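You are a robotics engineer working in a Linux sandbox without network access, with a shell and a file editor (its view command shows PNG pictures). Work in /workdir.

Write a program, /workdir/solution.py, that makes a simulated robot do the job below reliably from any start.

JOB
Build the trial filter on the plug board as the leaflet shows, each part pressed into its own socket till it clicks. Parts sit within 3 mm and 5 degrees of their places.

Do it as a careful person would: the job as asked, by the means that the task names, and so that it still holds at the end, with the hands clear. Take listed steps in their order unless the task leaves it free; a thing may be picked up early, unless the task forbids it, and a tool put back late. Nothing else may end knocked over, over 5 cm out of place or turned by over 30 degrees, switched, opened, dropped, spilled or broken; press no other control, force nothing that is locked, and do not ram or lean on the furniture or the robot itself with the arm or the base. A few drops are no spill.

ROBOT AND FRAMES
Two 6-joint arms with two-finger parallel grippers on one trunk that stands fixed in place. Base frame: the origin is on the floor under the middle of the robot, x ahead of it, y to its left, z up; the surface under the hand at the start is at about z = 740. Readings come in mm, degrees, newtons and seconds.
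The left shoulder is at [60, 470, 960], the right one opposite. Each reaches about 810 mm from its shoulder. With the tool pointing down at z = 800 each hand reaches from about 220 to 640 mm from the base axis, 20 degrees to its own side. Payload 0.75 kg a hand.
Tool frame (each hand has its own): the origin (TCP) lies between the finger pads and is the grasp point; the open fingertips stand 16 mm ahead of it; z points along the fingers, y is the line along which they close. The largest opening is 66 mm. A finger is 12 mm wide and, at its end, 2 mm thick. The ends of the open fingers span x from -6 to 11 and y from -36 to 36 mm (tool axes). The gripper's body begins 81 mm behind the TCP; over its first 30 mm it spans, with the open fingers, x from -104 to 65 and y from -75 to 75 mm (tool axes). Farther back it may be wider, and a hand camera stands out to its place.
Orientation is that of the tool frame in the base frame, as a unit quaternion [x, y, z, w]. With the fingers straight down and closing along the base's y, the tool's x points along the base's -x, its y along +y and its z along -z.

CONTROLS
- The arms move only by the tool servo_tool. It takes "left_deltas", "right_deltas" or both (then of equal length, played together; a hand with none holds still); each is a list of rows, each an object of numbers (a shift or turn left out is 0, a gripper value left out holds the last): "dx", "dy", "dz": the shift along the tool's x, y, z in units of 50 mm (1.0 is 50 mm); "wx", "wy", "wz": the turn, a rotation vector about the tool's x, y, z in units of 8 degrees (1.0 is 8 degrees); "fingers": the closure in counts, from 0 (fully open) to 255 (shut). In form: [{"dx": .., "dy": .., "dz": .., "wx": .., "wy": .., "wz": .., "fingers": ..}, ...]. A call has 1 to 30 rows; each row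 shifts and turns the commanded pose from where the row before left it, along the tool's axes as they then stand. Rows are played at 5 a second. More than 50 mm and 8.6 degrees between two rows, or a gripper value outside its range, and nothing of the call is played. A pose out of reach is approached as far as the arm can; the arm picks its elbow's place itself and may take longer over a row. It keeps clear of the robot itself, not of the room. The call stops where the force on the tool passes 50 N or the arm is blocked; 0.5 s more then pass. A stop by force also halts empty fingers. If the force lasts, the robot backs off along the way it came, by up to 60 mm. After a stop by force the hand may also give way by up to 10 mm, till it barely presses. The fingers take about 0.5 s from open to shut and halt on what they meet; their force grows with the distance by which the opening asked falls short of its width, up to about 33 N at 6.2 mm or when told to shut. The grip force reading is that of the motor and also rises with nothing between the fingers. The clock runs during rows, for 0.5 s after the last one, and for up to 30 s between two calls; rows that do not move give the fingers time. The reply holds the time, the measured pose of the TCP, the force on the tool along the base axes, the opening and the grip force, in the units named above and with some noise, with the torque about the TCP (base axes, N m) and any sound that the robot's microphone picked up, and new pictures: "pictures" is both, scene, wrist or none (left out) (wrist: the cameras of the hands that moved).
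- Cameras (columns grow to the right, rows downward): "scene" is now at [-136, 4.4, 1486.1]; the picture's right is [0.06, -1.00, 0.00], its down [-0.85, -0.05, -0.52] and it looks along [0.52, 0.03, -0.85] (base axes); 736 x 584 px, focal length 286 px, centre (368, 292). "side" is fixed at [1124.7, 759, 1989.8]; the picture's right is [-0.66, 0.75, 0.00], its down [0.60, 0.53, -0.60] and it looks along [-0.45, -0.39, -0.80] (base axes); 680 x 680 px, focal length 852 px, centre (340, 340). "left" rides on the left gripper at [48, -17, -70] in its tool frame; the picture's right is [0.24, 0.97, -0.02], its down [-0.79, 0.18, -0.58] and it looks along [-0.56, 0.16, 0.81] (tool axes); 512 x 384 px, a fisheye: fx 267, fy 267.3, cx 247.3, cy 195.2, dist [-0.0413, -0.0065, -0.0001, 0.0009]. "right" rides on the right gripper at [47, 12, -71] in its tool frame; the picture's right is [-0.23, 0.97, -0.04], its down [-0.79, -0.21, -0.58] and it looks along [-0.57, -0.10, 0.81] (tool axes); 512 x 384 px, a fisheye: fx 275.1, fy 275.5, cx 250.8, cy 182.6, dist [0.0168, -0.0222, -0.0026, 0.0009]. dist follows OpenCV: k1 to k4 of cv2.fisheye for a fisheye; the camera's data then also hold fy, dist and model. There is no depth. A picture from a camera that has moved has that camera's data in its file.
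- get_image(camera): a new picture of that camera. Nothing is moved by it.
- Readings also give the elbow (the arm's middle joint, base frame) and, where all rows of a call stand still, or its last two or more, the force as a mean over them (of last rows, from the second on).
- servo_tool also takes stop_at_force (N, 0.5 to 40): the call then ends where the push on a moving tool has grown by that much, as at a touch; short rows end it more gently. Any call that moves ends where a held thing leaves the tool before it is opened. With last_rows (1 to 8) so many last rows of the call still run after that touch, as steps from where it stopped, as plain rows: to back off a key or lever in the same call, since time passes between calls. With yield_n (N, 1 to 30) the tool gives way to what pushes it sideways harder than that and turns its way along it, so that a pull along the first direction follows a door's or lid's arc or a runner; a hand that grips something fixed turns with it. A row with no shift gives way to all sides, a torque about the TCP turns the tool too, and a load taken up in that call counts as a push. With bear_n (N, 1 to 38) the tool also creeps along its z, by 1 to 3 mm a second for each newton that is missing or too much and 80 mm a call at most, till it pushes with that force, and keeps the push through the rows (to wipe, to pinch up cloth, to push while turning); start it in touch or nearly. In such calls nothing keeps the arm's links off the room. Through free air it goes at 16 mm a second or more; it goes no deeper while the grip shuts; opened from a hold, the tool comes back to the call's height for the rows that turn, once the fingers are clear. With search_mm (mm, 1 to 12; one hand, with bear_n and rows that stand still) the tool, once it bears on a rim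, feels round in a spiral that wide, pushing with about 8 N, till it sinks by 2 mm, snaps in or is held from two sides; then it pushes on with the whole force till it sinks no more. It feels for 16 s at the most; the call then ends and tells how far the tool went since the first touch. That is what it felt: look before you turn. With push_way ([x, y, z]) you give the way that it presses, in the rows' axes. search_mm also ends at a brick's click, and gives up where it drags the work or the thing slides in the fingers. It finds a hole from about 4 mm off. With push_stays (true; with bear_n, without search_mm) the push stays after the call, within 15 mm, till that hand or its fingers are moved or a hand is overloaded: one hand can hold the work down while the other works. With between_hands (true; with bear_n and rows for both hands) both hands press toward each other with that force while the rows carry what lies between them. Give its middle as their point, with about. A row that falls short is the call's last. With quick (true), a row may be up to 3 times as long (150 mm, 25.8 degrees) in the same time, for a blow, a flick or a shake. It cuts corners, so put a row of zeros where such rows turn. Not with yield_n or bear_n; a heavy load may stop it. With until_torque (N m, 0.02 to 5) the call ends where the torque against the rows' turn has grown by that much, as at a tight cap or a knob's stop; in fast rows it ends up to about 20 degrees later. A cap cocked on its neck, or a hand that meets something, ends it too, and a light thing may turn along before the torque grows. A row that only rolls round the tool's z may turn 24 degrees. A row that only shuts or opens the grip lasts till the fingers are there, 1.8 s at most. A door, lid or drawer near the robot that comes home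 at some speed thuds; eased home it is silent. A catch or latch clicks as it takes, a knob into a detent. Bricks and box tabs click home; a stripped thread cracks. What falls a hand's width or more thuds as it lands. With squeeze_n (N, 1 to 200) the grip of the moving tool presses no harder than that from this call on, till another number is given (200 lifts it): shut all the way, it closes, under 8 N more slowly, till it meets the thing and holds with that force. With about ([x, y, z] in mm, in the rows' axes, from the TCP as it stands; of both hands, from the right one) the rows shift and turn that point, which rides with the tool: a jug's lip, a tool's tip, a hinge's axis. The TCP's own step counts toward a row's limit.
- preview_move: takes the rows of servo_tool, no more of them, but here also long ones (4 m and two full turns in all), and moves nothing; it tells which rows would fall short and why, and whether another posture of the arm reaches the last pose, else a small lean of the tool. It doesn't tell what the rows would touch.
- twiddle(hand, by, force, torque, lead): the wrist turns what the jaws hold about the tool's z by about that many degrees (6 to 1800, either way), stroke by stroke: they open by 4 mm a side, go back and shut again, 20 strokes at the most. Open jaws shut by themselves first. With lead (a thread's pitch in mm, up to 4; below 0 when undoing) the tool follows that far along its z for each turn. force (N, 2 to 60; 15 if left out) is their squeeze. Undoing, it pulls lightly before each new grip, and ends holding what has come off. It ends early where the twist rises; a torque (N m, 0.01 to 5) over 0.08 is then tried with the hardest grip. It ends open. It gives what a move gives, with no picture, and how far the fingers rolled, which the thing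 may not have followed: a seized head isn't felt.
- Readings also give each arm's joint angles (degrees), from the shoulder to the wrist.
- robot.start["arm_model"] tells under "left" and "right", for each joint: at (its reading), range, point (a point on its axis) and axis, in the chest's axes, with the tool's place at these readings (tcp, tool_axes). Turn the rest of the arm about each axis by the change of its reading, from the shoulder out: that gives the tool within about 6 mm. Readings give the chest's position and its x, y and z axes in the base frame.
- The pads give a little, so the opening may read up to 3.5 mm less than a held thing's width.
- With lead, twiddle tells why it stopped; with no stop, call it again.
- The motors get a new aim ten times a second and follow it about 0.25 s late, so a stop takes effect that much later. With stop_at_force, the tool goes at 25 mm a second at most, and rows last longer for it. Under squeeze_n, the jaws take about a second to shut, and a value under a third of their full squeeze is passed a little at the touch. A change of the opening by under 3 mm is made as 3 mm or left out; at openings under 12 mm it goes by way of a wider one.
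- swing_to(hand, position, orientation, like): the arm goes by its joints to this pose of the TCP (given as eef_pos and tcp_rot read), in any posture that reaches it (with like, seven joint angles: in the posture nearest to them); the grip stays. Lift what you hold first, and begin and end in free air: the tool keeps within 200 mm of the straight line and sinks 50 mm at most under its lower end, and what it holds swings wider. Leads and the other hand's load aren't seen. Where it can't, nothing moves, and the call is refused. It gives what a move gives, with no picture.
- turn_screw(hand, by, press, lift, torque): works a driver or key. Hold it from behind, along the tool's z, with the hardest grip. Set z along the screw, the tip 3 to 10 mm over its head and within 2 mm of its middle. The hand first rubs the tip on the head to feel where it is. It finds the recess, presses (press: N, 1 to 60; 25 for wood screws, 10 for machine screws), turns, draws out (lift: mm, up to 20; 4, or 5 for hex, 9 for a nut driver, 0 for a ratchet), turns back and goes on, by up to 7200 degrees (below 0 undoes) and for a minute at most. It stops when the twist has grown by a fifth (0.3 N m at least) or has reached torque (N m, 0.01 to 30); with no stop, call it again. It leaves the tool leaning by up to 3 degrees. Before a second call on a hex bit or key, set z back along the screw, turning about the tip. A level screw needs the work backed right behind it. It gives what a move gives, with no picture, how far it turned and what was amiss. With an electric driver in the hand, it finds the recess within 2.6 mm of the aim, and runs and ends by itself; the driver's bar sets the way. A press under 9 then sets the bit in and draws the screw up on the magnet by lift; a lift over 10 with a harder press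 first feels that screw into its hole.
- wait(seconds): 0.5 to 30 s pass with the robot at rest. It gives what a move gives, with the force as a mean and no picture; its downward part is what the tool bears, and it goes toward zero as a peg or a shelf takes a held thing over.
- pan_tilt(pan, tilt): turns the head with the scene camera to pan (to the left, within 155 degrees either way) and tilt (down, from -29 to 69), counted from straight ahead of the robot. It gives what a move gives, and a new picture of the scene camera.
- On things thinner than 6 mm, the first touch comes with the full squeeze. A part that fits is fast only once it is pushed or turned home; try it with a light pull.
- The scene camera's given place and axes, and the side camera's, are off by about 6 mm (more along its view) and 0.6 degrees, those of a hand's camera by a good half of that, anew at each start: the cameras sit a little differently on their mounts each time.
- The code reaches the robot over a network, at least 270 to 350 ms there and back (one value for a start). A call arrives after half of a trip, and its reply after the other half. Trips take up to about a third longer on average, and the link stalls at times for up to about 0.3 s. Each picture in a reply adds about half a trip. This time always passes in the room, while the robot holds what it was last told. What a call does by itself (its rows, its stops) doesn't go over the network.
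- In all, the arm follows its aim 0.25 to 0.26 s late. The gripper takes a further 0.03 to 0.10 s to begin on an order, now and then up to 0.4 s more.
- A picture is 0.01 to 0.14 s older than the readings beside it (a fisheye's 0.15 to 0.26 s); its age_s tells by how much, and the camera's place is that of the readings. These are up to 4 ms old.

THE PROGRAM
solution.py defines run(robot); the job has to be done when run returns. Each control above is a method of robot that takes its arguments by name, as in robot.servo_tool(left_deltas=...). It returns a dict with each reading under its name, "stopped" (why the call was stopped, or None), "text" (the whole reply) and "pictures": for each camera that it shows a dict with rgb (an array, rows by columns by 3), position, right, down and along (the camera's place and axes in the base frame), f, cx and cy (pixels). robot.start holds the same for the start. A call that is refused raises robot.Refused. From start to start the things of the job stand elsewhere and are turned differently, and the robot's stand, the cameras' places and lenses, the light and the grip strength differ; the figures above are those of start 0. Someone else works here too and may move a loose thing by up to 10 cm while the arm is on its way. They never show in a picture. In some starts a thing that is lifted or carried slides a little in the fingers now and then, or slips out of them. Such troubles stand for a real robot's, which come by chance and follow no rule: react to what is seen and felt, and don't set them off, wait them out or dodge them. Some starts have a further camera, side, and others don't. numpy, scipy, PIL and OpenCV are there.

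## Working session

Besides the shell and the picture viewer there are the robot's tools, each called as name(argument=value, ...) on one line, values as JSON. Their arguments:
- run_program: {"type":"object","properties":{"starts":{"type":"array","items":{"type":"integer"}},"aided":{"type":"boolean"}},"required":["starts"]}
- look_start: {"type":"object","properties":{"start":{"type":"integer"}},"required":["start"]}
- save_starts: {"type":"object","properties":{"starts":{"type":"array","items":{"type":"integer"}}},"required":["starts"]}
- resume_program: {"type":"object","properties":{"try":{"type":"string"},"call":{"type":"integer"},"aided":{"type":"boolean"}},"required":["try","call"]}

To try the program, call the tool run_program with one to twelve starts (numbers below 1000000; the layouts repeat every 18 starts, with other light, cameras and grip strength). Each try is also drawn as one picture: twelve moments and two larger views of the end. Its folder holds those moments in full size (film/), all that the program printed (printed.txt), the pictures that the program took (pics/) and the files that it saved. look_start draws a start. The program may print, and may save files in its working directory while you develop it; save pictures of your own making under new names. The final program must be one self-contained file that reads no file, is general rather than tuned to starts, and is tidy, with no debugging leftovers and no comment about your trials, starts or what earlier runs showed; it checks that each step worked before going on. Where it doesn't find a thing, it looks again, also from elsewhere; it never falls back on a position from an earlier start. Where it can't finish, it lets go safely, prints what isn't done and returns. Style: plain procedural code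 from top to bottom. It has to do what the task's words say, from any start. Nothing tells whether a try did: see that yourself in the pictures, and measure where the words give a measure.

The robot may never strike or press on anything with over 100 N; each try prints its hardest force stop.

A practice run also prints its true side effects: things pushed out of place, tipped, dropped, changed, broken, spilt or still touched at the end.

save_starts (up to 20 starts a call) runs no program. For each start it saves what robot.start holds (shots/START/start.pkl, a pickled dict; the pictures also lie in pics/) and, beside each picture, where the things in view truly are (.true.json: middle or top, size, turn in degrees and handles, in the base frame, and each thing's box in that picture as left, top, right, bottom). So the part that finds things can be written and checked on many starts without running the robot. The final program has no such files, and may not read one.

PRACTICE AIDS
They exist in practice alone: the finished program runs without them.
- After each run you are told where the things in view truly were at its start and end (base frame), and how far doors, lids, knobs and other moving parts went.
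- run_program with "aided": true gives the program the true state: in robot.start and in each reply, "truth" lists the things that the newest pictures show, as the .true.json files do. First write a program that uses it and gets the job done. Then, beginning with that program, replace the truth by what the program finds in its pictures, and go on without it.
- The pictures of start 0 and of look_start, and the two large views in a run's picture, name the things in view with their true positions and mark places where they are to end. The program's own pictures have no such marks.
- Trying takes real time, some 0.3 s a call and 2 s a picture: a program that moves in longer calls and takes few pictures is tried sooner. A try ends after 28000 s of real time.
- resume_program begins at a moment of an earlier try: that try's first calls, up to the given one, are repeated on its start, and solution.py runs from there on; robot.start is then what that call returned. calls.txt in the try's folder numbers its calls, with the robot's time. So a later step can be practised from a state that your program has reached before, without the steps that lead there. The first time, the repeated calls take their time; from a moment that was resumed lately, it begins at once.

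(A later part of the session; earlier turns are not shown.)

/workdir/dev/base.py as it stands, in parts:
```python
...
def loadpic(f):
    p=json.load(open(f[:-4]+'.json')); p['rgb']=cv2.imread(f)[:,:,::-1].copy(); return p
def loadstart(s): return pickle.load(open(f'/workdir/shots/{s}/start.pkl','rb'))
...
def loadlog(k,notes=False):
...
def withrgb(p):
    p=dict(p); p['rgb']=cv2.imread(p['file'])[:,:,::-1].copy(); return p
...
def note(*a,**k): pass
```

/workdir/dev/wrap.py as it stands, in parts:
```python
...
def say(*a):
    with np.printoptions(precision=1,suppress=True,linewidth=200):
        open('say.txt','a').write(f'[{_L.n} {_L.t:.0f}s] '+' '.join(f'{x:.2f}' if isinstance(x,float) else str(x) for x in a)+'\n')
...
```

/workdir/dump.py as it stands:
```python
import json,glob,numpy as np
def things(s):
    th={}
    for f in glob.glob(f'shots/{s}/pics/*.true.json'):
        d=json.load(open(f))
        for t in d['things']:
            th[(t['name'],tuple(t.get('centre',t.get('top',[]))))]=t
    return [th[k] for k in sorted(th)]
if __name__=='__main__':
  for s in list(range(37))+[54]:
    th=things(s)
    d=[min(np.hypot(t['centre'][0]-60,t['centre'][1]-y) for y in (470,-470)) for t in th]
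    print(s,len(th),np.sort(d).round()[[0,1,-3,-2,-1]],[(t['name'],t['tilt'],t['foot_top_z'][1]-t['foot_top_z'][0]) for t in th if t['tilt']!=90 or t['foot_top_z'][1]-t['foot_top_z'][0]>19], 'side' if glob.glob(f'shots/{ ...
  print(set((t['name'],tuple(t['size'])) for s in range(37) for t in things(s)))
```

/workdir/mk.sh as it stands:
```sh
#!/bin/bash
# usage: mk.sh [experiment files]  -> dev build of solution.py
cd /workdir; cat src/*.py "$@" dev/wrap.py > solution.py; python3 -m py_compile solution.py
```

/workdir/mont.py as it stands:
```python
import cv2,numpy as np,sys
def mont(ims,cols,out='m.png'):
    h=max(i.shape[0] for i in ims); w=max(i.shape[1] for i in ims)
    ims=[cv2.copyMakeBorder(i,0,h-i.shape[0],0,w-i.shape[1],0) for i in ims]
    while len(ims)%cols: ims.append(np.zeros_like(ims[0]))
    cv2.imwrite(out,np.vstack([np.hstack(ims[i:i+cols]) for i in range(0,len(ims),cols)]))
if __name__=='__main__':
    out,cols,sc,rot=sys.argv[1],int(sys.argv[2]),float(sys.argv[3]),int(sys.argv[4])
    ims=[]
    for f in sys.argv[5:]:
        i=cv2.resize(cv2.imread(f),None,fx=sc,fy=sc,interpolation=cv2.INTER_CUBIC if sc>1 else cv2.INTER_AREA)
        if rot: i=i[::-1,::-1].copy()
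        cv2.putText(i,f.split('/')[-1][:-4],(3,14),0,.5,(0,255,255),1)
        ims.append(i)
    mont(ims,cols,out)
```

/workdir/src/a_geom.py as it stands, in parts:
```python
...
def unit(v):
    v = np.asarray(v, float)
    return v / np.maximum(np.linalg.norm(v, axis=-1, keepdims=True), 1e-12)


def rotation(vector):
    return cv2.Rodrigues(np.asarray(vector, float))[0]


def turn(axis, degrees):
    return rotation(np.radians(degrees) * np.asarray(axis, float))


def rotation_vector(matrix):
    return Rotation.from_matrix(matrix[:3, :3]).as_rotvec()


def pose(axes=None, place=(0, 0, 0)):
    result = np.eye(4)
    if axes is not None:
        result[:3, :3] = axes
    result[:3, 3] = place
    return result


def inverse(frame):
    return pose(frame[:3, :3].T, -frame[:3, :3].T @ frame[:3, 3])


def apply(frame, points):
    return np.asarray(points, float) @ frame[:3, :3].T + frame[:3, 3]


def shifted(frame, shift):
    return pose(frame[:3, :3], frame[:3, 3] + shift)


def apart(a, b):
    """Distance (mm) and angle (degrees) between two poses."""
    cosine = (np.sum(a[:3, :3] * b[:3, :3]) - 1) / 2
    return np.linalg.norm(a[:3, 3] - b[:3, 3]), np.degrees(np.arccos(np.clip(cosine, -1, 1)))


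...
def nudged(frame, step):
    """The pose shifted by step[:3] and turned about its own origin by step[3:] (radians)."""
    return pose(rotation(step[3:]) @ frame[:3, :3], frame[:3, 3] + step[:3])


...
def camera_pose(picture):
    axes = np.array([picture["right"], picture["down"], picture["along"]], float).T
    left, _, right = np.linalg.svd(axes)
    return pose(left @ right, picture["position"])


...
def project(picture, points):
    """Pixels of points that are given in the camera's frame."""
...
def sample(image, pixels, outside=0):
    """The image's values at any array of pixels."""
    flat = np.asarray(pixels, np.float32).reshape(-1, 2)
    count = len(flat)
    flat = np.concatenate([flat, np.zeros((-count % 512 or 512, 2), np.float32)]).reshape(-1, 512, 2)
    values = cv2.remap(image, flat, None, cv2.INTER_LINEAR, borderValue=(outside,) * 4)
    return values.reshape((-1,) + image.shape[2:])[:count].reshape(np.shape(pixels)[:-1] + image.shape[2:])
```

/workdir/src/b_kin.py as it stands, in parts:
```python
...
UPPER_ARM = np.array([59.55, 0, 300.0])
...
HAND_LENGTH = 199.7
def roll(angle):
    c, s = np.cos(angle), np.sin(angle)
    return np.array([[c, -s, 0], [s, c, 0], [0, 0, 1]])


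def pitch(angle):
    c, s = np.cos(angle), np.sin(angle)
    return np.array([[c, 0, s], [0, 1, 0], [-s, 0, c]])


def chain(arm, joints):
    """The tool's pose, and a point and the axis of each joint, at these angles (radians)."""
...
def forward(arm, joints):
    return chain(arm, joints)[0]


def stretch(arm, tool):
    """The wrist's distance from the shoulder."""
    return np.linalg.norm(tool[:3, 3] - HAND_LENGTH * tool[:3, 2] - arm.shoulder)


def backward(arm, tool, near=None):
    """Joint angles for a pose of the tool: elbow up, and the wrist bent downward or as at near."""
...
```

```bash
cd /workdir && cat > src/c_board.py <<'E'


# ---------------------------------------------------------------- the plug board

# Board frame: x to the reader's right, y away from the reader, z up from the printed face.
BOARD_BOX = (-225.0, 225.0, -137.0, 97.0)
# The leaflet's step, the part, and the socket's x, y and turn.
SOCKETS = [
    (2, "fuse", -180, 66, 0), (2, "large choke", -60, 66, 0),
    (2, "small choke", 60, 66, 0), (2, "line link", 180, 66, 0),
    (2, "neutral link", -180, -66, 0), (2, "large choke", -60, -66, 0),
    (2, "small choke", 60, -66, 0), (2, "neutral link", 180, -66, 0),
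    (3, "earth link", -180, -112, 0), (3, "ferrite", -60, -112, 0),
    (3, "earth link", 60, -112, 0), (3, "earth link", 180, -112, 0),
    (3, "varistor", -144, 0, 90), (3, "resistor", -96, 0, 90),
    (3, "film capacitor", -24, 0, 90), (3, "film capacitor", 96, 0, 90),
    (3, "4.7 nF capacitor", 24, 22, 90), (3, "4.7 nF capacitor", 24, -22, 90),
    (3, "1 nF capacitor", 144, 22, 90), (3, "1 nF capacitor", 144, -22, 90),
]
SEATS = [pose(turn(Z, angle), (x, y, 0)) for _, _, x, y, angle in SOCKETS]
PIN_OFFSET = 9.5
PAD_HALF = 14.5
HOLES = np.concatenate([apply(seat, [(-PIN_OFFSET, 0, 0), (PIN_OFFSET, 0, 0)]) for seat in SEATS])
# The printed wires, from end to end.
WIRES = np.array(
    [(x + 17, y, x + 103, y) for x in (-180, -60, 60) for y in (66, -66, -112)]
    + [(x, y, x + 8, y) for x in (-205, 197) for y in (66, -66, -112)]
    + [(x, a, x, b) for x in (-144, -96, -24, 96) for a, b in ((17, 63), (-63, -26))]
    + [(x, a, x, b) for x in (24, 144) for a, b in ((48, 63), (-63, -48))]
    + [(x, -109, x, -2) for x in (2, 122)] + [(x + 2, 0, x + 19, 0) for x in (2, 122)], float)


def board_print():
    """The board's print in shades of grey, a pixel to a millimetre, with the origin in the middle."""
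    image = np.full((1600, 2400), 0.45, np.float32)

    def pixel(x, y):
        return int(1200 + 4 * x), int(800 + 4 * y)

    cv2.rectangle(image, pixel(*BOARD_BOX[::2]), pixel(*BOARD_BOX[1::2]), 1.0, -1)
    for wire in WIRES:
        cv2.line(image, pixel(*wire[:2]), pixel(*wire[2:]), 0.3, 7)
    for x, y, _ in (seat[:3, 3] for seat in SEATS):
        cv2.rectangle(image, pixel(x - PAD_HALF, y - PAD_HALF), pixel(x + PAD_HALF, y + PAD_HALF), 0.75, -1)
    for x, y, _ in HOLES:
        cv2.circle(image, pixel(x, y), 12, 0.2, -1)
    return cv2.resize(image, None, fx=0.25, fy=0.25, interpolation=cv2.INTER_AREA)


BOARD_PRINT = board_print()


def level_grid(box, step, height=0.0):
    """Points of a level grid; rows run along y and columns along x."""
    x, y = np.meshgrid(np.arange(box[0], box[1], step), np.arange(box[2], box[3], step))
    return np.stack([x, y, np.full(x.shape, height)], -1)


def band_pass(image, fine, coarse):
    return cv2.GaussianBlur(image, (0, 0), fine) - cv2.GaussianBlur(image, (0, 0), coarse)


def shade(picture):
    return np.log(picture["rgb"].astype(np.float32).mean(2) + 25)


def find_board(picture, height):
    """The board's rough pose in the base frame from a far picture, and how well it matches."""
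    step = 3.0
    grid = level_grid((0, 950, -750, 750), step, height)
    view = sample(shade(picture), project(picture, apply(inverse(camera_pose(picture)), grid)), 4.0)
    view = np.clip(band_pass(view, 0.7, 6), -0.15, 0.15)
    patch = level_grid((-270, 271, -270, 271), step)
    soft = cv2.GaussianBlur(BOARD_PRINT, (0, 0), 1.5)
    best = (-1, None)
    for angle in np.arange(-180, 180, 1.5):
        local = patch @ turn(Z, angle)
        wanted = np.clip(band_pass(np.log(sample(soft, local[..., :2] + (300, 200), 0.45)), 0.7, 6), -0.15, 0.15)
        _, score, _, (column, row) = cv2.minMaxLoc(cv2.matchTemplate(view, wanted, cv2.TM_CCORR))
        score /= np.sum(wanted ** 2)
        if score > best[0]:
            best = (score, pose(turn(Z, angle), grid[row + len(patch) // 2, column + len(patch) // 2]))
    return best[1], best[0]
E
cat > dev/t3.py <<'E'
from base import *
out={}
for s in range(18):
  for k in (0,18):
    d=loadstart(s+k); z=min(t['foot_top_z'][0] for t in things(s+k) if t['tilt']==90 and t['foot_top_z'][1]-t['foot_top_z'][0]<19)
    B,sc=find_board(d['pictures']['scene'],z+25)
    if k: print('   ',B[:2,3],round(sc,2)); continue
    out[s]=B
    P=apply(B,[x[:3,3] for x in SEATS]); dl=np.hypot(P[:,0]-60,P[:,1]-470); dr=np.hypot(P[:,0]-60,P[:,1]+470)
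    print(s,B[:3,3],np.degrees(np.arctan2(B[1,0],B[0,0])).round(),round(sc,2),np.sort(np.minimum(dl,dr))[-6:].round(),end='')
pickle.dump(out,open('dev/boards.pkl','wb'))
E
time python3 dev/t3.py
```

```text
0 [447. 150. 765.] -90.0 0.74 [545. 568. 590. 591. 619. 632.]    [459. 147.] 0.65
1 [450.   6. 772.] -84.0 0.57 [563. 583. 586. 600. 615. 626.]    [438.   9.] 0.55
2 [426. -30. 775.] -88.0 0.46 [540. 543. 570. 578. 591. 614.]    [438. -27.] 0.58
3 [462.  48. 774.] -92.0 0.55 [572. 581. 585. 594. 615. 652.]    [486.  18.] 0.68
4 [420. -42. 769.] -93.0 0.75 [550. 554. 554. 558. 579. 626.]    [429. -48.] 0.71
5 [465.  63. 772.] -90.0 0.66 [578. 585. 589. 596. 607. 663.]    [468.  75.] 0.48
6 [495. 114. 765.] -92.0 0.77 [594. 601. 626. 631. 639. 651.]    [492. 114.] 0.79
7 [480.  66. 771.] -86.0 0.78 [591. 601. 614. 615. 617. 672.]    [465.  60.] 0.63
8 [507. -24. 774.] -94.0 0.61 [604. 616. 628. 635. 650. 679.]    [522. -33.] 0.58
9 [465.   9. 769.] -92.0 0.64 [556. 595. 596. 621. 623. 628.]    [468.  18.] 0.8
10 [474.  33. 767.] -92.0 0.72 [579. 585. 604. 613. 634. 651.]    [483.  48.] 0.68
11 [477. -18. 773.] -82.0 0.7 [579. 583. 617. 622. 633. 634.]    [477.  -9.] 0.63
12 [438.  33. 771.] -90.0 0.71 [555. 560. 582. 582. 610. 627.]    [435.  24.] 0.67
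13 [468. -30. 769.] -90.0 0.66 [572. 574. 598. 608. 618. 647.]    [477. -36.] 0.73
14 [489. -60. 757.] -87.0 0.53 [595. 597. 607. 609. 611. 678.]    [483. -63.] 0.57
15 [495.  69. 768.] -90.0 0.74 [604. 606. 616. 621. 624. 681.]    [492.  81.] 0.72
16 [438.  96. 767.] -90.0 0.52 [552. 564. 581. 588. 603. 621.]    [441.  96.] 0.65
17 [483. 162. 767.] -90.0 0.75 [576. 585. 604. 612. 634. 666.]    [489. 156.] 0.76
real	0m15.759s
user	0m15.655s
sys	0m0.177s
```

```bash
cd /workdir && cat > dev/e2.py <<'E'
from types import SimpleNamespace as NS
def meas(r,h): return pose(Rotation.from_quat(r[h+'_tcp_rot']).as_matrix(),r[h+'_eef_pos'])
def row(a,b):
    d=inverse(a)@b; w=np.degrees(rotation_vector(d))/8; t=d[:3,3]/50
    return dict(zip(('dx','dy','dz','wx','wy','wz'),map(float,[*t,*w])))
def run(robot):
    s=robot.start
    A={h:NS(name=h,side=sd,shoulder=np.array([60,-sd*470,960.])) for h,sd in (('left',-1),('right',1))}
    for a in A.values(): a.cmd=backward(a,meas(s,a.name))
    def go(a,q,still=3,fingers=None,**kw):
        n=1
        while True:
            P=[forward(a,a.cmd+(q-a.cmd)*i/n) for i in range(n+1)]
            if all(np.all(np.array(apart(x,y))<(70,16)) for x,y in zip(P,P[1:])): break
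            n+=1
        rows=[row(x,y) for x,y in zip(P,P[1:])]+[{'dx':0.} for _ in range(still)]
        if fingers is not None: rows[0]['fingers']=fingers
        r=robot.servo_tool(**{a.name+'_deltas':rows},quick=True,**kw); note('cmd',hand=a.name,prev=a.cmd,q=q); a.cmd=q
        if r['stopped']: say(r['stopped'])
        return r
    D=turn(Y,180)
    park=np.radians([-10,-10,100,0,90,0])
    for a in A.values(): go(a,park)
    B,sc=find_board(robot.get_image(camera='scene')['pictures']['scene'],770); note('board',B=B); say(B,sc)
    rng=np.random.default_rng(int(B[0,3]))
    for a in A.values():
        T=pose(turn(Z,a.side*45)@D,[B[0,3]-50,-a.side*130,930]); go(a,backward(a,T),pictures='wrist')
        for f in (60,120,180,255,0): go(a,a.cmd,still=6,fingers=f,pictures='wrist' if f else 'none')
        k=0
        while k<22:
            tilt=rng.uniform(0,70); az=rng.uniform(0,2*np.pi)
            R=turn([np.cos(az),np.sin(az),0],tilt)@turn(Z,rng.uniform(-180,180))@D
            T=pose(R,[rng.uniform(250,B[0,3]+30),-a.side*rng.uniform(-50,400),rng.uniform(880+tilt,1020)])
            q=backward(a,T); qd=np.degrees(q)
            if stretch(a,T)>590 or not 20<qd[4]<120 or abs(qd[5])>165 or abs(qd[3])>110: continue
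            C=T@inverse(meas(s,a.name))@camera_pose(s['pictures'][a.name])
            Q=apply(inverse(C)@B,HOLES); px=project(s['pictures'][a.name],Q)
            if ((px[:,0]>30)&(px[:,0]<480)&(px[:,1]>0)&((px[:,1]<150)|((abs(px[:,0]-250)<90)&(px[:,1]<380)))).sum()<16: continue
            path=[forward(a,a.cmd+(q-a.cmd)*t) for t in np.linspace(0,1,10)]
            if min(p[2,3] for p in path)<870 or max(p[0,3] for p in path)>B[0,3]+60: continue
            go(a,q,pictures='wrist'); k+=1
            if k%4==0: go(a,q+np.radians(2)*rng.choice([-1,1],6),pictures='wrist')
        go(a,backward(a,pose(D,[350,-a.side*250,1000]))); go(a,park)
E
./mk.sh dev/e2.py
```

```text
(no output)
```

run_program(starts=[1,8,2])

```text
start 1: the program ran to its end; ended at 208 s after 73 calls; force stops 0; side effects: none; picture: runs/005_start1/film.png
truly, at the start (base frame, mm): fuse plug middle [522.0, -448.0, 756.0], turned 65.0 degrees; large choke middle [693.0, -242.0, 756.0], turned -5.0 degrees; small choke middle [680.0, 361.0, 756.0], turned 72.0 degrees; line link middle [604.0, 51.0, 756.0], turned 78.0 degrees; neutral link middle [333.0, -251.0, 756.0], turned -164.0 degrees; large choke middle [560.0, 247.0, 756.0], turned -10.0 degrees; small choke middle [527.0, 440.0, 756.0], turned -133.0 degrees; neutral link middle [372.0, -306.0, 775.0], turned -174.0 degrees; earth link middle [591.0, 330.0, 756.0], turned 123.0 degrees; ferrite plug middle [612.0, -146.0, 756.0], turned -71.0 degrees; earth link middle [354.0, 504.0, 756.0], turned -119.0 degrees; earth link middle [298.0, 260.0, 756.0], turned 84.0 degrees; varistor plug middle [604.0, -62.0, 756.0], turned -84.0 degrees; resistor plug middle [420.0, 481.0, 756.0], turned 5.0 degrees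; film capacitor middle [287.0, -311.0, 756.0], turned 11.0 degrees; film capacitor middle [233.0, 285.0, 756.0], turned 167.0 degrees
truly, at the end (base frame, mm): fuse plug middle [522.0, -448.0, 756.0], turned 65.0 degrees; large choke middle [693.0, -242.0, 756.0], turned -5.0 degrees; small choke middle [680.0, 361.0, 756.0], turned 72.0 degrees; line link middle [604.0, 51.0, 756.0], turned 78.0 degrees; neutral link middle [333.0, -251.0, 756.0], turned -164.0 degrees; large choke middle [560.0, 247.0, 756.0], turned -10.0 degrees; small choke middle [527.0, 440.0, 756.0], turned -133.0 degrees; neutral link middle [372.0, -306.0, 775.0], turned -174.0 degrees; earth link middle [591.0, 330.0, 756.0], turned 123.0 degrees; ferrite plug middle [612.0, -146.0, 756.0], turned -71.0 degrees; earth link middle [354.0, 504.0, 756.0], turned -119.0 degrees; earth link middle [298.0, 260.0, 756.0], turned 84.0 degrees; varistor plug middle [604.0, -62.0, 756.0], turned -84.0 degrees; resistor plug middle [420.0, 481.0, 756.0], turned 5.0 degrees; film capacitor middle [287.0, -311.0, 756.0], turned 11.0 degrees; film capacitor middle [233.0, 285.0, 756.0], turned 167.0 degrees
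calls 73 pics 69 real 189s cpu 2s

start 8: the program ran to its end; ended at 86 s after 31 calls; force stops 0; side effects: none; picture: runs/005_start8/film.png
truly, at the start (base frame, mm): fuse plug middle [769.0, -426.0, 757.0], turned 152.0 degrees; large choke middle [502.0, -525.0, 757.0], turned -16.0 degrees; small choke middle [344.0, 60.0, 757.0], turned 149.0 degrees; line link middle [722.0, 325.0, 757.0], turned 169.0 degrees; neutral link middle [302.0, -255.0, 757.0], turned -72.0 degrees; large choke middle [479.0, 475.0, 757.0], turned -109.0 degrees; small choke middle [429.0, 240.0, 757.0], turned -117.0 degrees; neutral link middle [395.0, -462.0, 757.0], turned 49.0 degrees; earth link middle [333.0, 347.0, 757.0], turned 82.0 degrees; ferrite plug middle [303.0, -129.0, 757.0], turned -65.0 degrees; earth link middle [329.0, 145.0, 757.0], turned -8.0 degrees; earth link middle [641.0, 51.0, 757.0], turned 145.0 degrees; varistor plug middle [632.0, -104.0, 757.0], turned -3.0 degrees; resistor plug middle [342.0, 245.0, 757.0], turned -141.0 degrees; film capacitor middle [392.0, -275.0, 757.0], turned 64.0 degrees; film capacitor middle [524.0, 224.0, 759.0], turned 49.0 degrees
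truly, at the end (base frame, mm): fuse plug middle [769.0, -426.0, 757.0], turned 152.0 degrees; large choke middle [502.0, -525.0, 757.0], turned -16.0 degrees; small choke middle [344.0, 60.0, 757.0], turned 149.0 degrees; line link middle [722.0, 325.0, 757.0], turned 169.0 degrees; neutral link middle [302.0, -255.0, 757.0], turned -72.0 degrees; large choke middle [479.0, 475.0, 757.0], turned -109.0 degrees; small choke middle [429.0, 240.0, 757.0], turned -117.0 degrees; neutral link middle [395.0, -462.0, 757.0], turned 49.0 degrees; earth link middle [333.0, 347.0, 757.0], turned 82.0 degrees; ferrite plug middle [303.0, -129.0, 757.0], turned -65.0 degrees; earth link middle [329.0, 145.0, 757.0], turned -8.0 degrees; earth link middle [641.0, 51.0, 757.0], turned 145.0 degrees; varistor plug middle [632.0, -104.0, 757.0], turned -3.0 degrees; resistor plug middle [342.0, 245.0, 757.0], turned -141.0 degrees; film capacitor middle [392.0, -275.0, 757.0], turned 64.0 degrees; film capacitor middle [524.0, 224.0, 759.0], turned 49.0 degrees
Traceback (most recent call last):
  File "solution.py", line 329, in run
    try: _run(_L)
         ~~~~^^^^
  File "solution.py", line 300, in run
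    go(a,q,pictures='wrist'); k+=1
    ~~^^^^^^^^^^^^^^^^^^^^^^
  File "solution.py", line 277, in go
    r=robot.servo_tool(**{a.name+'_deltas':rows},quick=True,**kw); note('cmd',hand=a.name,prev=a.cmd,q=q); a.cmd=q
  File "solution.py", line 317, in call
    r=getattr(s._r,name)(**kw); s.n+=1; s._put(name,kw,r); return r
Refused: the rows must be a list of 1 to 30 entries

calls 30 pics 31 real 78s cpu 1s

start 2: the program ran to its end; ended at 207 s after 73 calls; force stops 0; side effects: none; picture: runs/005_start2/film.png
truly, at the start (base frame, mm): fuse plug middle [304.0, -514.0, 758.0], turned 157.0 degrees; large choke middle [263.0, -338.0, 758.0], turned -1.0 degrees; small choke middle [688.0, 399.0, 758.0], turned -118.0 degrees; line link middle [623.0, 356.0, 758.0], turned 2.0 degrees; neutral link middle [674.0, -411.0, 758.0], turned -149.0 degrees; large choke middle [368.0, 398.0, 758.0], turned -105.0 degrees; small choke middle [330.0, 229.0, 758.0], turned -72.0 degrees; neutral link middle [476.0, -278.0, 758.0], turned -75.0 degrees; earth link middle [328.0, 476.0, 758.0], turned -11.0 degrees; ferrite plug middle [272.0, 3.0, 758.0], turned 171.0 degrees; earth link middle [567.0, 201.0, 758.0], turned -1.0 degrees; earth link middle [446.0, 230.0, 758.0], turned 120.0 degrees; varistor plug middle [384.0, -451.0, 758.0], turned -117.0 degrees; resistor plug middle [482.0, 456.0, 758.0], turned -139.0 degrees; film capacitor middle [398.0, -281.0, 760.0], turned 3.0 degrees; film capacitor middle [252.0, 135.0, 758.0], turned -131.0 degrees
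truly, at the end (base frame, mm): fuse plug middle [304.0, -514.0, 758.0], turned 157.0 degrees; large choke middle [263.0, -338.0, 758.0], turned -1.0 degrees; small choke middle [688.0, 399.0, 758.0], turned -118.0 degrees; line link middle [623.0, 356.0, 758.0], turned 2.0 degrees; neutral link middle [674.0, -411.0, 758.0], turned -149.0 degrees; large choke middle [368.0, 398.0, 758.0], turned -105.0 degrees; small choke middle [330.0, 229.0, 758.0], turned -72.0 degrees; neutral link middle [476.0, -278.0, 758.0], turned -75.0 degrees; earth link middle [328.0, 476.0, 758.0], turned -11.0 degrees; ferrite plug middle [272.0, 3.0, 758.0], turned 171.0 degrees; earth link middle [567.0, 201.0, 758.0], turned -1.0 degrees; earth link middle [446.0, 230.0, 758.0], turned 120.0 degrees; varistor plug middle [384.0, -451.0, 758.0], turned -117.0 degrees; resistor plug middle [482.0, 456.0, 758.0], turned -139.0 degrees; film capacitor middle [398.0, -281.0, 760.0], turned 3.0 degrees; film capacitor middle [252.0, 135.0, 758.0], turned -131.0 degrees
calls 73 pics 69 real 186s cpu 2s
```

```bash
cd /workdir; ls runs; cat runs/00[5-9]*/say.txt
```

```text
002_start0
004_start0
005_start1
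005_start2
005_start8
[3 6s] [[  0.1   1.    0.  453. ]
 [ -1.    0.1   0.    6. ]
 [  0.    0.    1.  770. ]
 [  0.    0.    0.    1. ]] 0.5586076
[3 6s] [[  0.   1.   0. 432.]
 [ -1.   0.   0. -33.]
 [  0.   0.   1. 770.]
 [  0.   0.   0.   1.]] 0.53116363
[3 6s] [[ -0.1   1.    0.  510. ]
 [ -1.   -0.1   0.  -24. ]
 [  0.    0.    1.  770. ]
 [  0.    0.    0.    1. ]] 0.724721
```

```bash
cd /workdir && cat >> src/a_geom.py <<'E'


def in_view(picture, pixels, margin=4):
    height, width = picture["rgb"].shape[:2]
    u, v = pixels[..., 0], pixels[..., 1]
    inside = (u > margin) & (u < width - 1 - margin) & (v > margin) & (v < height - 1 - margin)
    if picture.get("model") == "fisheye":
        inside &= np.hypot(u - picture["cx"], v - picture["cy"]) < 0.5 * width - margin
    return inside


def fit_pose(misses, start, prior, weight, spread, rounds=4):
    """The pose near a prior that makes misses(pose) small, outliers aside; and its information matrix."""
    frame = start
    steps = np.diag([0.05] * 3 + [0.0005] * 3)
    for _ in range(rounds):
        miss = misses(frame)
        slope = np.array([(misses(nudged(frame, step)) - miss) / step.sum() for step in steps]).T
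        trust = 1 / (1 + (miss / (2 * spread)) ** 2) ** 2 / spread ** 2
        known = slope.T @ (slope * trust[:, None])
        frame = nudged(frame, -np.linalg.solve(known + weight, slope.T @ (miss * trust) + weight @ offset(frame, prior)))
    return frame, known


def offset(frame, reference):
    """The step that nudges the reference onto the pose."""
    return np.r_[frame[:3, 3] - reference[:3, 3], cv2.Rodrigues(frame[:3, :3] @ reference[:3, :3].T)[0].ravel()]


def doubt(millimetres, degrees, axes=np.eye(3)):
    """The information matrix of a pose that is this uncertain along and about these axes."""
    both = np.kron(np.eye(2), axes)
    return both @ np.diag(1 / np.r_[np.ones(3) * millimetres, np.ones(3) * np.radians(degrees)] ** 2) @ both.T
E
cat >> src/c_board.py <<'E'


def board_stripes():
    """Dark stripes of the print: their middles, the ways across them, and their widths."""
    stripes = []
    for wire in WIRES:
        a, b = np.r_[wire[:2], 0], np.r_[wire[2:], 0]
        for middle in np.linspace(a, b, int(np.linalg.norm(b - a) / 9) + 3)[1:-1]:
            stripes.append([*middle, *np.cross(unit(b - a), Z), 1.8])
    for hole in HOLES:
        stripes += [[*hole, *unit(way), 4.0] for way in (X, Y, X + Y, X - Y)]
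    for seat in SEATS:
        stripes.append([*seat[:3, 3], *seat[:3, 1], 2 * PAD_HALF])
        stripes += [[*apply(seat, (0, y, 0)), *seat[:3, 0], 2 * PAD_HALF] for y in (-11, 11)]
    stripes = np.array(stripes)
    return stripes[:, :3], stripes[:, 3:6], stripes[:, 6]


STRIPES = board_stripes()


def match_stripes(picture, grey, camera, reach):
    """Finds the stripes within reach (pixels) of where this camera pose expects them."""
    middle, across, width = STRIPES
    view = inverse(camera)
    pixel = project(picture, apply(view, middle))
    lengthwise = unit(project(picture, apply(view, middle + np.cross(across, Z))) - pixel)
    normal = lengthwise[:, ::-1] * (1, -1)
    scale = np.abs(np.sum((project(picture, apply(view, middle + across)) - pixel) * normal, 1))
    keep = in_view(picture, pixel, 6) & (scale > 0.3)
    middle, across, width, normal, scale, lengthwise = (
        values[keep] for values in (middle, across, width, normal, scale, lengthwise))
    shifts = np.arange(-reach, reach + 0.1, 0.5)
    half = np.maximum(width * scale / 2, 1.3)

    def profile(extra):
        lengths = (shifts + extra[:, None]) / scale[:, None]
        pixels = project(picture, apply(view, middle[:, None] + lengths[..., None] * across[:, None]))
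        return sum(sample(grey, pixels + k * lengthwise[:, None], 3.0) for k in (-1, 0, 1)) / 3

    falling = profile(-half - 1.3) - profile(-half + 1.3)
    rising = profile(half + 1.3) - profile(half - 1.3)
    strength = np.sqrt(np.maximum(falling, 0) * np.maximum(rising, 0))
    shift, peak, index = peaks(strength, shifts)
    rows = np.arange(len(index))
    even = np.abs(falling - rising)[rows, index] < 0.7 * peak
    found = (peak > 0.05) & even & (np.abs(shift) < reach - 0.4)
    seen = project(picture, apply(view, middle + (shift / scale)[:, None] * across))
    return middle[found], seen[found], normal[found]


def peaks(curves, shifts):
    """Where each row peaks, between the samples; its height; and the nearest sample."""
    index = np.clip(curves.argmax(1), 1, len(shifts) - 2)
    a, b, c = (curves[np.arange(len(index)), index + k] for k in (-1, 0, 1))
    fine = np.clip(0.5 * (c - a) / np.maximum(2 * b - a - c, 1e-9), -1, 1)
    return shifts[index] + fine * (shifts[1] - shifts[0]), b, index


def rough_cameras(picture, grey, camera):
    """Camera poses round the given one under which the board's print matches best."""
    step, reach = 2.0, 22
    soft = cv2.GaussianBlur(BOARD_PRINT, (0, 0), 1)
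    wanted = np.log(sample(soft, level_grid((-240, 240, -152, 112), step)[..., :2] + (300, 200)))
    wanted = np.clip(band_pass(wanted, 1.2, 5), -0.12, 0.12)
    grid = level_grid(np.array([-240, 240, -152, 112]) + step * reach * np.array([-1, 1, -1, 1]), step)
    found = []
    for rise in (-16, 0, 16):
        for lean in [np.zeros(3)] + [sign * axis for axis in (X, Y, Z, X + Y, X - Y) for sign in (1, -1)]:
            trial = nudged(camera, np.r_[0, 0, rise, np.radians(3) * lean])
            pixels = project(picture, apply(inverse(trial), grid))
            view = np.clip(band_pass(sample(grey, pixels), 1.2, 5), -0.12, 0.12)
            view *= cv2.erode(in_view(picture, pixels).astype(np.uint8), np.ones((15, 15)))
            _, score, _, corner = cv2.minMaxLoc(cv2.matchTemplate(view, wanted, cv2.TM_CCORR))
            found.append((score, shifted(trial, np.r_[step * (reach - np.array(corner)), 0])))
    return [trial for _, trial in sorted(found, key=lambda item: -item[0])[:4]]


def camera_over_board(picture, guess, rough=False):
    """The camera's pose in the board's frame, its information matrix and the count of matches."""
    grey = shade(picture)
    best = (guess, np.zeros((6, 6)), 0)
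    for camera in rough_cameras(picture, grey, guess) if rough else [guess]:
        for reach, spread in ((12, 3), (8, 1.5), (5, 0.8), (3, 0.4), (3, 0.25)):
            points, seen, normal = match_stripes(picture, grey, camera, reach)

            def misses(trial):
                return np.sum((project(picture, apply(inverse(trial), points)) - seen) * normal, 1)

            camera, known = fit_pose(misses, camera, guess, doubt(15, 3) if rough else doubt(3, 0.8), spread)
        count = np.sum(np.abs(misses(camera)) < 0.45)
        if count > max(best[2], 24, 0.62 * len(points)):
            best = (camera, known, count)
    return best
E
cat > dev/t4.py <<'E'
from base import *
from types import SimpleNamespace as NS
import base
def meas(r,h): return pose(Rotation.from_quat(r[h+'_tcp_rot']).as_matrix(),r[h+'_eef_pos'])
out={}
for s in (1,2,8):
    base.rundir=lambda k:f'runs/005_start{s}'
    L=loadlog(5,True); D=out[s]=[]
    for e,nx in zip(L,L[1:]):
        if e[1]=='note' and e[2]=='board': B=e[3]['B']
        if e[1]=='servo_tool' and e[3]['pictures']:
            h=nx[3]['hand']; p=withrgb(e[3]['pictures'][h]); t=time.time()
            g=inverse(B)@camera_pose(p); C,K,n=camera_over_board(p,g,True)
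            D.append(dict(h=h,C=C,K=K,n=n,B=B,tool=meas(e[3],h),cam=camera_pose(p),cmd=nx[3]['q'],prev=nx[3]['prev'],F=e[3][h+'_ft_force'],M=e[3][h+'_moment'],gap=e[3][h+'_finger_gap'],file=p['file']))
    print(s,[int(d['n']) for d in D],time.time()-t)
pickle.dump(out,open('dev/cal.pkl','wb'))
E
python3 dev/t4.py
```

```text
1 [219, 202, 181, 167, 215, 152, 330, 200, 262, 180, 203, 184, 231, 219, 174, 124, 262, 282, 107, 79, 285, 302, 238, 269, 280, 301, 250, 140, 255, 268, 266, 257, 228, 236, 239, 256, 325, 108, 197, 170, 208, 180, 209, 221, 248, 182, 123, 155, 306, 240, 193, 198, 235, 171, 273, 178, 161, 222, 176, 341, 210, 195, 289, 195] 0.16943120956420898
2 [187, 176, 173, 182, 232, 203, 308, 261, 342, 328, 281, 275, 301, 337, 341, 304, 144, 263, 250, 256, 317, 233, 242, 104, 87, 308, 141, 363, 141, 167, 260, 310, 201, 195, 186, 205, 264, 144, 181, 167, 188, 200, 290, 187, 242, 242, 230, 259, 292, 291, 168, 146, 233, 238, 315, 292, 283, 243, 127, 206, 282, 256, 113, 212] 0.17117881774902344
8 [218, 217, 221, 221, 241, 173, 206, 241, 315, 281, 171, 326, 267, 193, 176, 104, 272, 193, 239, 270, 333, 234, 220, 206, 205, 233] 0.17330551147460938
```

```bash
cd /workdir && cat > dev/t5.py <<'E'
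from base import *
from types import SimpleNamespace as NS
out=pickle.load(open('dev/cal.pkl','rb'))
def grav(a,q):
    T,P,A=chain(a,q)
    ms=[(0.79,P[1]+.68*(P[2]-P[1]),2),(0.73,P[2]+.62*(P[3]-P[2]),3),(0.7,apply(T,(-20,0,-100)),6)]
    return np.array([sum(m*9.81e-3*A[j]@np.cross(c-P[j],-Z) for m,c,k in ms if j<k) for j in range(6)])
if __name__=='__main__':
 for s,D0 in out.items():
  for h,sd in (('left',-1),('right',1)):
    D=[d for d in D0 if d['h']==h][4:]
    if not D: continue
    a=NS(side=sd,shoulder=np.array([60,-sd*470,960.]))
    for d in D: d['q']=backward(a,d['tool']); d['g']=grav(a,d['q']); d['s']=np.sign(d['cmd']-d['prev'])
    M=inverse(D[0]['tool'])@D[0]['cam']
    for use in ((1,0,0),(1,1,0),(1,1,1)):
        def f(x):
            B=nudged(D[0]['B'],np.r_[x[:3],0,0,0]); r=[]
            for d in D:
                q=d['q']+np.radians(x[3:9]+use[0]*x[15:21]*d['g']+use[1]*x[21:27]*np.tanh(d['g']/np.array([1,.1,.1,.03,.03,.02]))+use[2]*x[27:33]*d['s'])
                T=forward(a,q); T2=B@d['C']@inverse(nudged(inverse(d['tool'])@d['cam'],np.r_[x[9:12],np.radians(x[12:15])]))
                o=offset(T,T2); r.append(np.r_[o[:3],np.degrees(o[3:])*4])
            return np.r_[np.ravel(r),x*.02]
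        r=least_squares(f,np.zeros(33),loss='soft_l1'); x=r.x; e=r.fun[:-33].reshape(-1,6)/[1,1,1,4,4,4]
        print(s,h,use,'rms',e.std(0),'max',np.abs(e).max(0)[:3])
    print('  B',D[0]['B'][:3,3]+x[:3],'off',x[3:9],'mount',x[9:15],'\n  flex',x[15:21],'play',x[21:27],'dir',x[27:33])
    E=np.degrees([d['q']-d['cmd'] for d in D]); G=np.array([d['g'] for d in D]); S=np.array([d['s'] for d in D]); o=[]
    for j in range(6):
        A=np.c_[G[:,j],S[:,j],np.ones(len(D))]; c=np.linalg.lstsq(A,E[:,j],rcond=None)[0]; o.append(np.r_[c,(E[:,j]-A@c).std()])
    print('  servo sag,fric,const,rms',*np.array(o).T)
E
python3 dev/t5.py
```

```text
1 left (1, 0, 0) rms [0.44 0.39 0.75 0.11 0.11 0.06] max [1.12 1.   1.65]
1 left (1, 1, 0) rms [0.44 0.4  0.74 0.1  0.11 0.06] max [1.16 1.03 1.6 ]
1 left (1, 1, 1) rms [0.43 0.38 0.73 0.1  0.11 0.06] max [1.21 0.94 1.61]
  B [435.29  12.84 773.37] off [ 0.07 -0.1   0.13 -0.66  2.05 -6.28] mount [-0.01 -2.05 -2.82 -0.2  -0.27 -1.69] 
  flex [-0.    0.01  0.07 -0.16 -0.07 -0.53] play [-0.   -0.1   0.13  0.06  0.01 -0.  ] dir [-0.01  0.   -0.02  0.02 -0.01  0.  ]
  servo sag,fric,const,rms [ 0.    0.09  0.18 -0.74 -0.82  0.84] [-0.05 -1.05 -0.34 -0.   -0.19 -0.22] [-0.11 -0.43 -0.46  0.32  0.1  -0.29] [0.24 0.42 0.52 0.35 0.34 0.45]
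1 right (1, 0, 0) rms [0.47 0.4  0.49 0.12 0.1  0.08] max [1.3  1.42 1.34]
1 right (1, 1, 0) rms [0.48 0.41 0.5  0.11 0.1  0.08] max [1.31 1.46 1.35]
1 right (1, 1, 1) rms [0.47 0.4  0.49 0.11 0.1  0.07] max [1.28 1.46 1.39]
  B [442.2   12.45 775.5 ] off [-0.15 -0.08 -0.06  0.6   0.46 -1.23] mount [ 0.4  -0.14  1.99 -0.36  0.05  0.92] 
  flex [ 0.    0.01 -0.02 -0.03 -0.03  3.01] play [ 0.   -0.08 -0.06 -0.02 -0.   -0.19] dir [ 0.   -0.   -0.01 -0.02  0.01  0.02]
  servo sag,fric,const,rms [ 0.    0.11 -0.42  0.1   0.31 -0.9 ] [-0.22 -0.9  -0.28 -0.01 -0.28 -0.25] [ 0.13 -0.04  1.3  -0.37 -0.03  0.28] [0.27 0.49 0.51 0.42 0.4  0.44]
2 left (1, 0, 0) rms [0.37 0.44 0.36 0.11 0.09 0.05] max [0.86 0.88 0.82]
2 left (1, 1, 0) rms [0.37 0.44 0.36 0.11 0.09 0.05] max [0.92 0.93 0.83]
2 left (1, 1, 1) rms [0.38 0.42 0.35 0.11 0.09 0.05] max [0.87 0.86 0.95]
  B [427.36 -24.5  776.92] off [ 1.2  -0.01 -0.19 -2.25  0.05 -0.31] mount [-2.69 -5.32 -0.46 -0.17  0.36 -2.98] 
  flex [-0.    0.02  0.08  0.12 -0.1   0.26] play [ 0.   -0.01 -0.19 -0.05 -0.   -0.03] dir [-0.01 -0.02 -0.01 -0.    0.    0.  ]
  servo sag,fric,const,rms [ 0.    0.07 -0.24 -1.   -0.92 -2.14] [-0.13 -0.94 -0.39  0.02 -0.36 -0.25] [-0.35 -0.22  0.96  0.62  0.21 -0.66] [0.29 0.55 0.35 0.37 0.41 0.53]
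2 right (1, 0, 0) rms [0.3  0.3  0.4  0.07 0.08 0.04] max [0.93 0.75 0.85]
2 right (1, 1, 0) rms [0.31 0.3  0.4  0.07 0.08 0.04] max [0.97 0.76 0.84]
2 right (1, 1, 1) rms [0.3  0.28 0.39 0.07 0.08 0.04] max [1.05 0.78 0.85]
  B [432.46 -28.08 776.17] off [ 0.05  0.01  0.13 -1.94  0.65  4.13] mount [ 2.2  -2.85 -3.01 -0.08  0.02 -3.74] 
  flex [ 0.   -0.01 -0.    0.11  0.02 -0.08] play [ 0.    0.01  0.13 -0.01  0.01  0.01] dir [-0.   -0.02 -0.02 -0.   -0.    0.  ]
  servo sag,fric,const,rms [ 0.    0.14 -0.31 -0.55  0.56  1.5 ] [-0.18 -0.86 -0.4  -0.23 -0.14 -0.2 ] [-0.05 -0.18  0.89 -0.28  0.16 -0.02] [0.13 0.3  0.26 0.2  0.25 0.26]
8 left (1, 0, 0) rms [0.59 0.52 1.21 0.14 0.05 0.09] max [1.52 1.19 2.43]
8 left (1, 1, 0) rms [0.58 0.5  1.21 0.14 0.05 0.09] max [1.53 1.16 2.48]
8 left (1, 1, 1) rms [0.57 0.49 1.18 0.12 0.06 0.08] max [1.69 1.08 2.15]
  B [502.93 -28.27 776.88] off [-1.13 -0.14  0.08  3.19  0.56 -0.65] mount [-3.27 -2.6   3.14 -0.21 -0.13 -2.92] 
  flex [ 0.   -0.02 -0.06  0.45 -0.64  2.22] play [-0.   -0.14  0.08 -0.04  0.04 -0.14] dir [-0.01  0.01  0.04  0.01 -0.04 -0.04]
  servo sag,fric,const,rms [ 0.    0.14 -0.13 -0.76 -0.75 -1.86] [-0.04 -1.   -0.32 -0.12 -0.33 -0.16] [-0.11 -0.76  0.48  0.26  0.19 -0.32] [0.16 0.26 0.29 0.4  0.28 0.42]
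```

```bash
cd /workdir && cat > dev/t6.py <<'E'
from t5 import *
groups=dict(flex=slice(15,21),gain=slice(21,27),tilt=slice(27,29),link=slice(29,33),scale=slice(33,34),twist=slice(34,40))
def fk(a,q,x):
    l=x[29:33]; tw=np.radians(x[34:40]); side=a.side
    W=roll(side*q[0])@rotation([tw[0],0,0])
    el=a.shoulder+W@(pitch(q[1])@(UPPER_ARM*(1+l[0]/306))+[l[2],l[3],0])
    F=W@pitch(q[1])@rotation([tw[1],0,tw[2]])@pitch(q[2])@rotation([tw[3],0,0])@roll(side*q[3]); wr=el+(300+l[1])*F[:,2]
    H=F@rotation([tw[4],0,0])@pitch(q[4])@rotation([tw[5],0,0])@roll(side*q[5]); return pose(H,wr+HAND_LENGTH*H[:,2])
for s,D0 in out.items():
  for h,sd in (('left',-1),('right',1)):
    D=[d for d in D0 if d['h']==h][4:]
    if not D: continue
    a=NS(side=sd,shoulder=np.array([60,-sd*470,960.]))
    for d in D: d['q']=backward(a,d['tool']); d['g']=grav(a,d['q'])
    for use in ([],['flex'],['gain'],['tilt'],['link'],['scale'],['twist']):
        m=np.zeros(40); m[:15]=1
        for u in use: m[groups[u]]=1
        def f(x):
            x=x*m
            B=nudged(D[0]['B'],np.r_[x[:3],np.radians(x[27:29]),0]); r=[]
            for d in D:
                q=d['q']+np.radians(x[3:9]+x[15:21]*d['g']+x[21:27]*d['q'])
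                C=d['C'].copy(); C[:3,3]*=1+x[33]/100
                T=fk(a,q,x); T2=B@C@inverse(nudged(inverse(d['tool'])@d['cam'],np.r_[x[9:12],np.radians(x[12:15])]))
                o=offset(T,T2); r.append(np.r_[o[:3],np.degrees(o[3:])*4])
            return np.r_[np.ravel(r),x*.02]
        r=least_squares(f,np.zeros(40),loss='soft_l1'); x=r.x; e=r.fun[:-40].reshape(-1,6)/[1,1,1,4,4,4]
        print(s,h,use,'rms',np.linalg.norm(e.std(0).reshape(2,3),axis=1),'B',D[0]['B'][:3,3]+x[:3],*[x[groups[u]] for u in use])
E
python3 dev/t6.py
```

```text
1 left [] rms [0.96 0.17] B [435.37  12.76 773.18]
1 left ['flex'] rms [0.95 0.16] B [435.16  12.9  773.45] [-0.    0.01  0.09 -0.04 -0.02 -0.54]
1 left ['gain'] rms [0.96 0.17] B [435.22  12.94 773.51] [-0.02 -0.01 -0.08  0.03 -0.05 -0.  ]
1 left ['tilt'] rms [0.72 0.16] B [433.7   12.2  772.82] [-0.09  0.25]
1 left ['link'] rms [0.92 0.17] B [434.82  13.19 772.67] [-0.45  0.44 -1.54 -0.38]
1 left ['scale'] rms [0.93 0.17] B [435.74  12.36 772.69] [0.24]
1 left ['twist'] rms [0.95 0.15] B [435.21  12.72 773.33] [ 0.01 -0.02  0.27  0.04 -0.09  0.06]
1 right [] rms [0.79 0.17] B [442.39  12.53 775.37]
1 right ['flex'] rms [0.79 0.17] B [442.3   12.47 775.47] [ 0.    0.01 -0.02 -0.04 -0.05 -0.35]
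1 right ['gain'] rms [0.79 0.17] B [442.09  12.29 775.63] [ 0.04  0.04 -0.01 -0.01  0.03  0.  ]
1 right ['tilt'] rms [0.77 0.18] B [442.62  12.28 774.95] [-0.05 -0.01]
1 right ['link'] rms [0.76 0.18] B [442.58  12.08 775.15] [-0.3  -0.01 -0.18 -0.68]
1 right ['scale'] rms [0.79 0.17] B [442.43  12.58 775.31] [0.02]
1 right ['twist'] rms [0.76 0.16] B [442.66  12.13 775.37] [ 0.15 -0.   -0.15  0.13 -0.07 -0.01]
2 left [] rms [0.7  0.16] B [427.55 -24.67 776.81]
2 left ['flex'] rms [0.68 0.15] B [427.34 -24.52 776.92] [-0.    0.01  0.07 -0.07 -0.08 -0.06]
2 left ['gain'] rms [0.67 0.15] B [427.13 -24.27 777.19] [ 0.01  0.   -0.09  0.01 -0.01  0.  ]
2 left ['tilt'] rms [0.66 0.15] B [426.94 -25.07 777.27] [-0.08  0.07]
2 left ['link'] rms [0.66 0.15] B [427.18 -24.02 777.2 ] [-0.41 -1.14  0.64  0.31]
2 left ['scale'] rms [0.68 0.16] B [427.76 -25.04 776.5 ] [0.16]
2 left ['twist'] rms [0.7  0.15] B [427.57 -24.59 776.85] [-0.02  0.02  0.09  0.02 -0.02  0.01]
2 right [] rms [0.59 0.11] B [432.39 -28.11 776.32]
2 right ['flex'] rms [0.59 0.11] B [432.49 -28.05 776.11] [ 0.   -0.01  0.02  0.07  0.06 -0.01]
2 right ['gain'] rms [0.58 0.11] B [432.45 -28.12 776.24] [-0.   -0.08 -0.04 -0.01 -0.01  0.01]
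2 right ['tilt'] rms [0.54 0.1 ] B [431.88 -27.37 777.6 ] [0.17 0.04]
2 right ['link'] rms [0.55 0.11] B [432.28 -27.66 775.03] [-0.33  1.71 -1.78  0.92]
2 right ['scale'] rms [0.59 0.11] B [432.44 -28.03 776.24] [0.04]
2 right ['twist'] rms [0.54 0.11] B [432.2  -27.87 776.37] [-0.17  0.04 -0.03  0.12 -0.07 -0.04]
8 left [] rms [1.46 0.18] B [502.17 -27.94 777.84]
8 left ['flex'] rms [1.44 0.17] B [502.6  -28.05 777.31] [-0.   -0.01 -0.14  0.25 -0.44  0.05]
8 left ['gain'] rms [1.42 0.17] B [504.04 -29.27 776.15] [-0.24 -0.19  0.12 -0.05 -0.18 -0.03]
8 left ['tilt'] rms [0.77 0.08] B [506.86 -27.25 777.12] [ 0.24 -0.57]
8 left ['link'] rms [1.39 0.17] B [502.4  -26.69 775.02] [-0.72  2.85 -5.12  2.05]
8 left ['scale'] rms [1.46 0.18] B [502.29 -28.06 777.71] [0.05]
8 left ['twist'] rms [1.41 0.15] B [503.11 -28.22 776.74] [-0.27 -0.01 -0.18  0.15 -0.05  0.01]
```

```bash
cd /workdir && cat > dev/t7.py <<'E'
from t5 import *
res={}
for s,D0 in out.items():
  for h,sd in (('left',-1),('right',1)):
    DD=[d for d in D0 if d['h']==h]; D=DD[4:]
    if not D: continue
    a=NS(side=sd,shoulder=np.array([60,-sd*470,960.]))
    for d in D: d['q']=backward(a,d['tool'])
    Ms=[inverse(d['tool'])@d['cam'] for d in D]; M0=nudged(Ms[0],np.mean([offset(m,Ms[0]) for m in Ms],0))
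    print(np.std([offset(m,Ms[0]) for m in Ms],0)*[1,1,1,57,57,57])
    def f(x):
        B=nudged(D[0]['B'],np.r_[x[:3],np.radians(x[15:17]),0]); r=[]
        for d in D:
            T=forward(a,d['q']+np.radians(x[3:9])); T2=B@d['C']@inverse(nudged(inverse(d['tool'])@d['cam'],np.r_[x[9:12],np.radians(x[12:15])]))
            o=offset(T,T2); r.append(np.r_[o[:3],np.degrees(o[3:])*4])
        return np.r_[np.ravel(r),x*.02,x[12:15]]
    r=least_squares(f,np.zeros(17),loss='soft_l1'); x=r.x
    M=nudged(M0,np.r_[x[9:12],np.radians(x[12:15])]); print(s,h,M0[:3,3],M0[:3,2],x[3:], [d['gap'] for d in DD[:5]])
    res[s,h]=(M,[(d['file'],d['gap']) for d in DD])
pickle.dump(res,open('dev/mounts.pkl','wb'))
ims=[]
for s,h in ((2,'left'),(1,'right')):
    M,F=res[s,h]
    for f,g in (F[0],F[2],F[4]):
        p=loadpic(f); im=big((255*(p['rgb'][:,:,::-1]/255.)**.6).astype(np.uint8),1.25)
        for sg in (1,-1):
            for x,z in ((-6,16),(6,16),(0,0)):
                u=project(p,apply(inverse(M),(x,sg*g/2,z)))*1.25; cv2.circle(im,tuple(u.round().astype(int)),2,(0,0,255),-1)
        ims.append(im)
mont(ims,3)
E
python3 dev/t7.py
```

```text
[0.18 0.15 0.18 0.05 0.09 0.04]
1 left [ 50.81 -12.   -71.73] [-0.57  0.18  0.8 ] [ 0.14 -0.11  0.53 -0.52  2.06 -4.53  0.45 -0.52 -2.95 -0.17 -0.27  0.   -0.09  0.25] [65.9, 50.0, 35.1, 18.9, 0.0]
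[0.17 0.14 0.12 0.07 0.07 0.04]
1 right [ 51.81  20.8  -68.2 ] [-0.65 -0.1   0.75] [-0.18 -0.06 -0.24  0.57  0.46 -0.34  0.71 -0.98  2.15 -0.35  0.05 -0.   -0.05 -0.01] [65.9, 50.0, 35.1, 18.9, 0.0]
[0.16 0.16 0.12 0.07 0.07 0.05]
2 left [ 54.33  -9.63 -72.7 ] [-0.56  0.13  0.82] [ 1.22  0.09 -0.12 -2.17  0.07  2.68 -1.94 -2.64 -0.44 -0.17  0.34 -0.   -0.08  0.07] [66.0, 49.9, 35.0, 18.9, 0.0]
[0.14 0.17 0.16 0.05 0.06 0.04]
2 right [ 46.83  18.41 -68.7 ] [-0.56 -0.12  0.82] [ 0.09 -0.16  0.28 -1.83  0.68  0.4   1.15  0.27 -3.13 -0.1  -0.   -0.01  0.16  0.04] [66.0, 49.9, 35.0, 18.9, 0.0]
[0.17 0.19 0.2  0.06 0.06 0.04]
8 left [ 53.17 -10.78 -70.97] [-0.57  0.12  0.81] [-1.2  -0.4  -0.2   2.75  0.36  2.19 -2.79  0.06  3.81 -0.25 -0.08  0.01  0.24 -0.57] [65.9, 50.0, 35.0, 19.0, 0.0]
```

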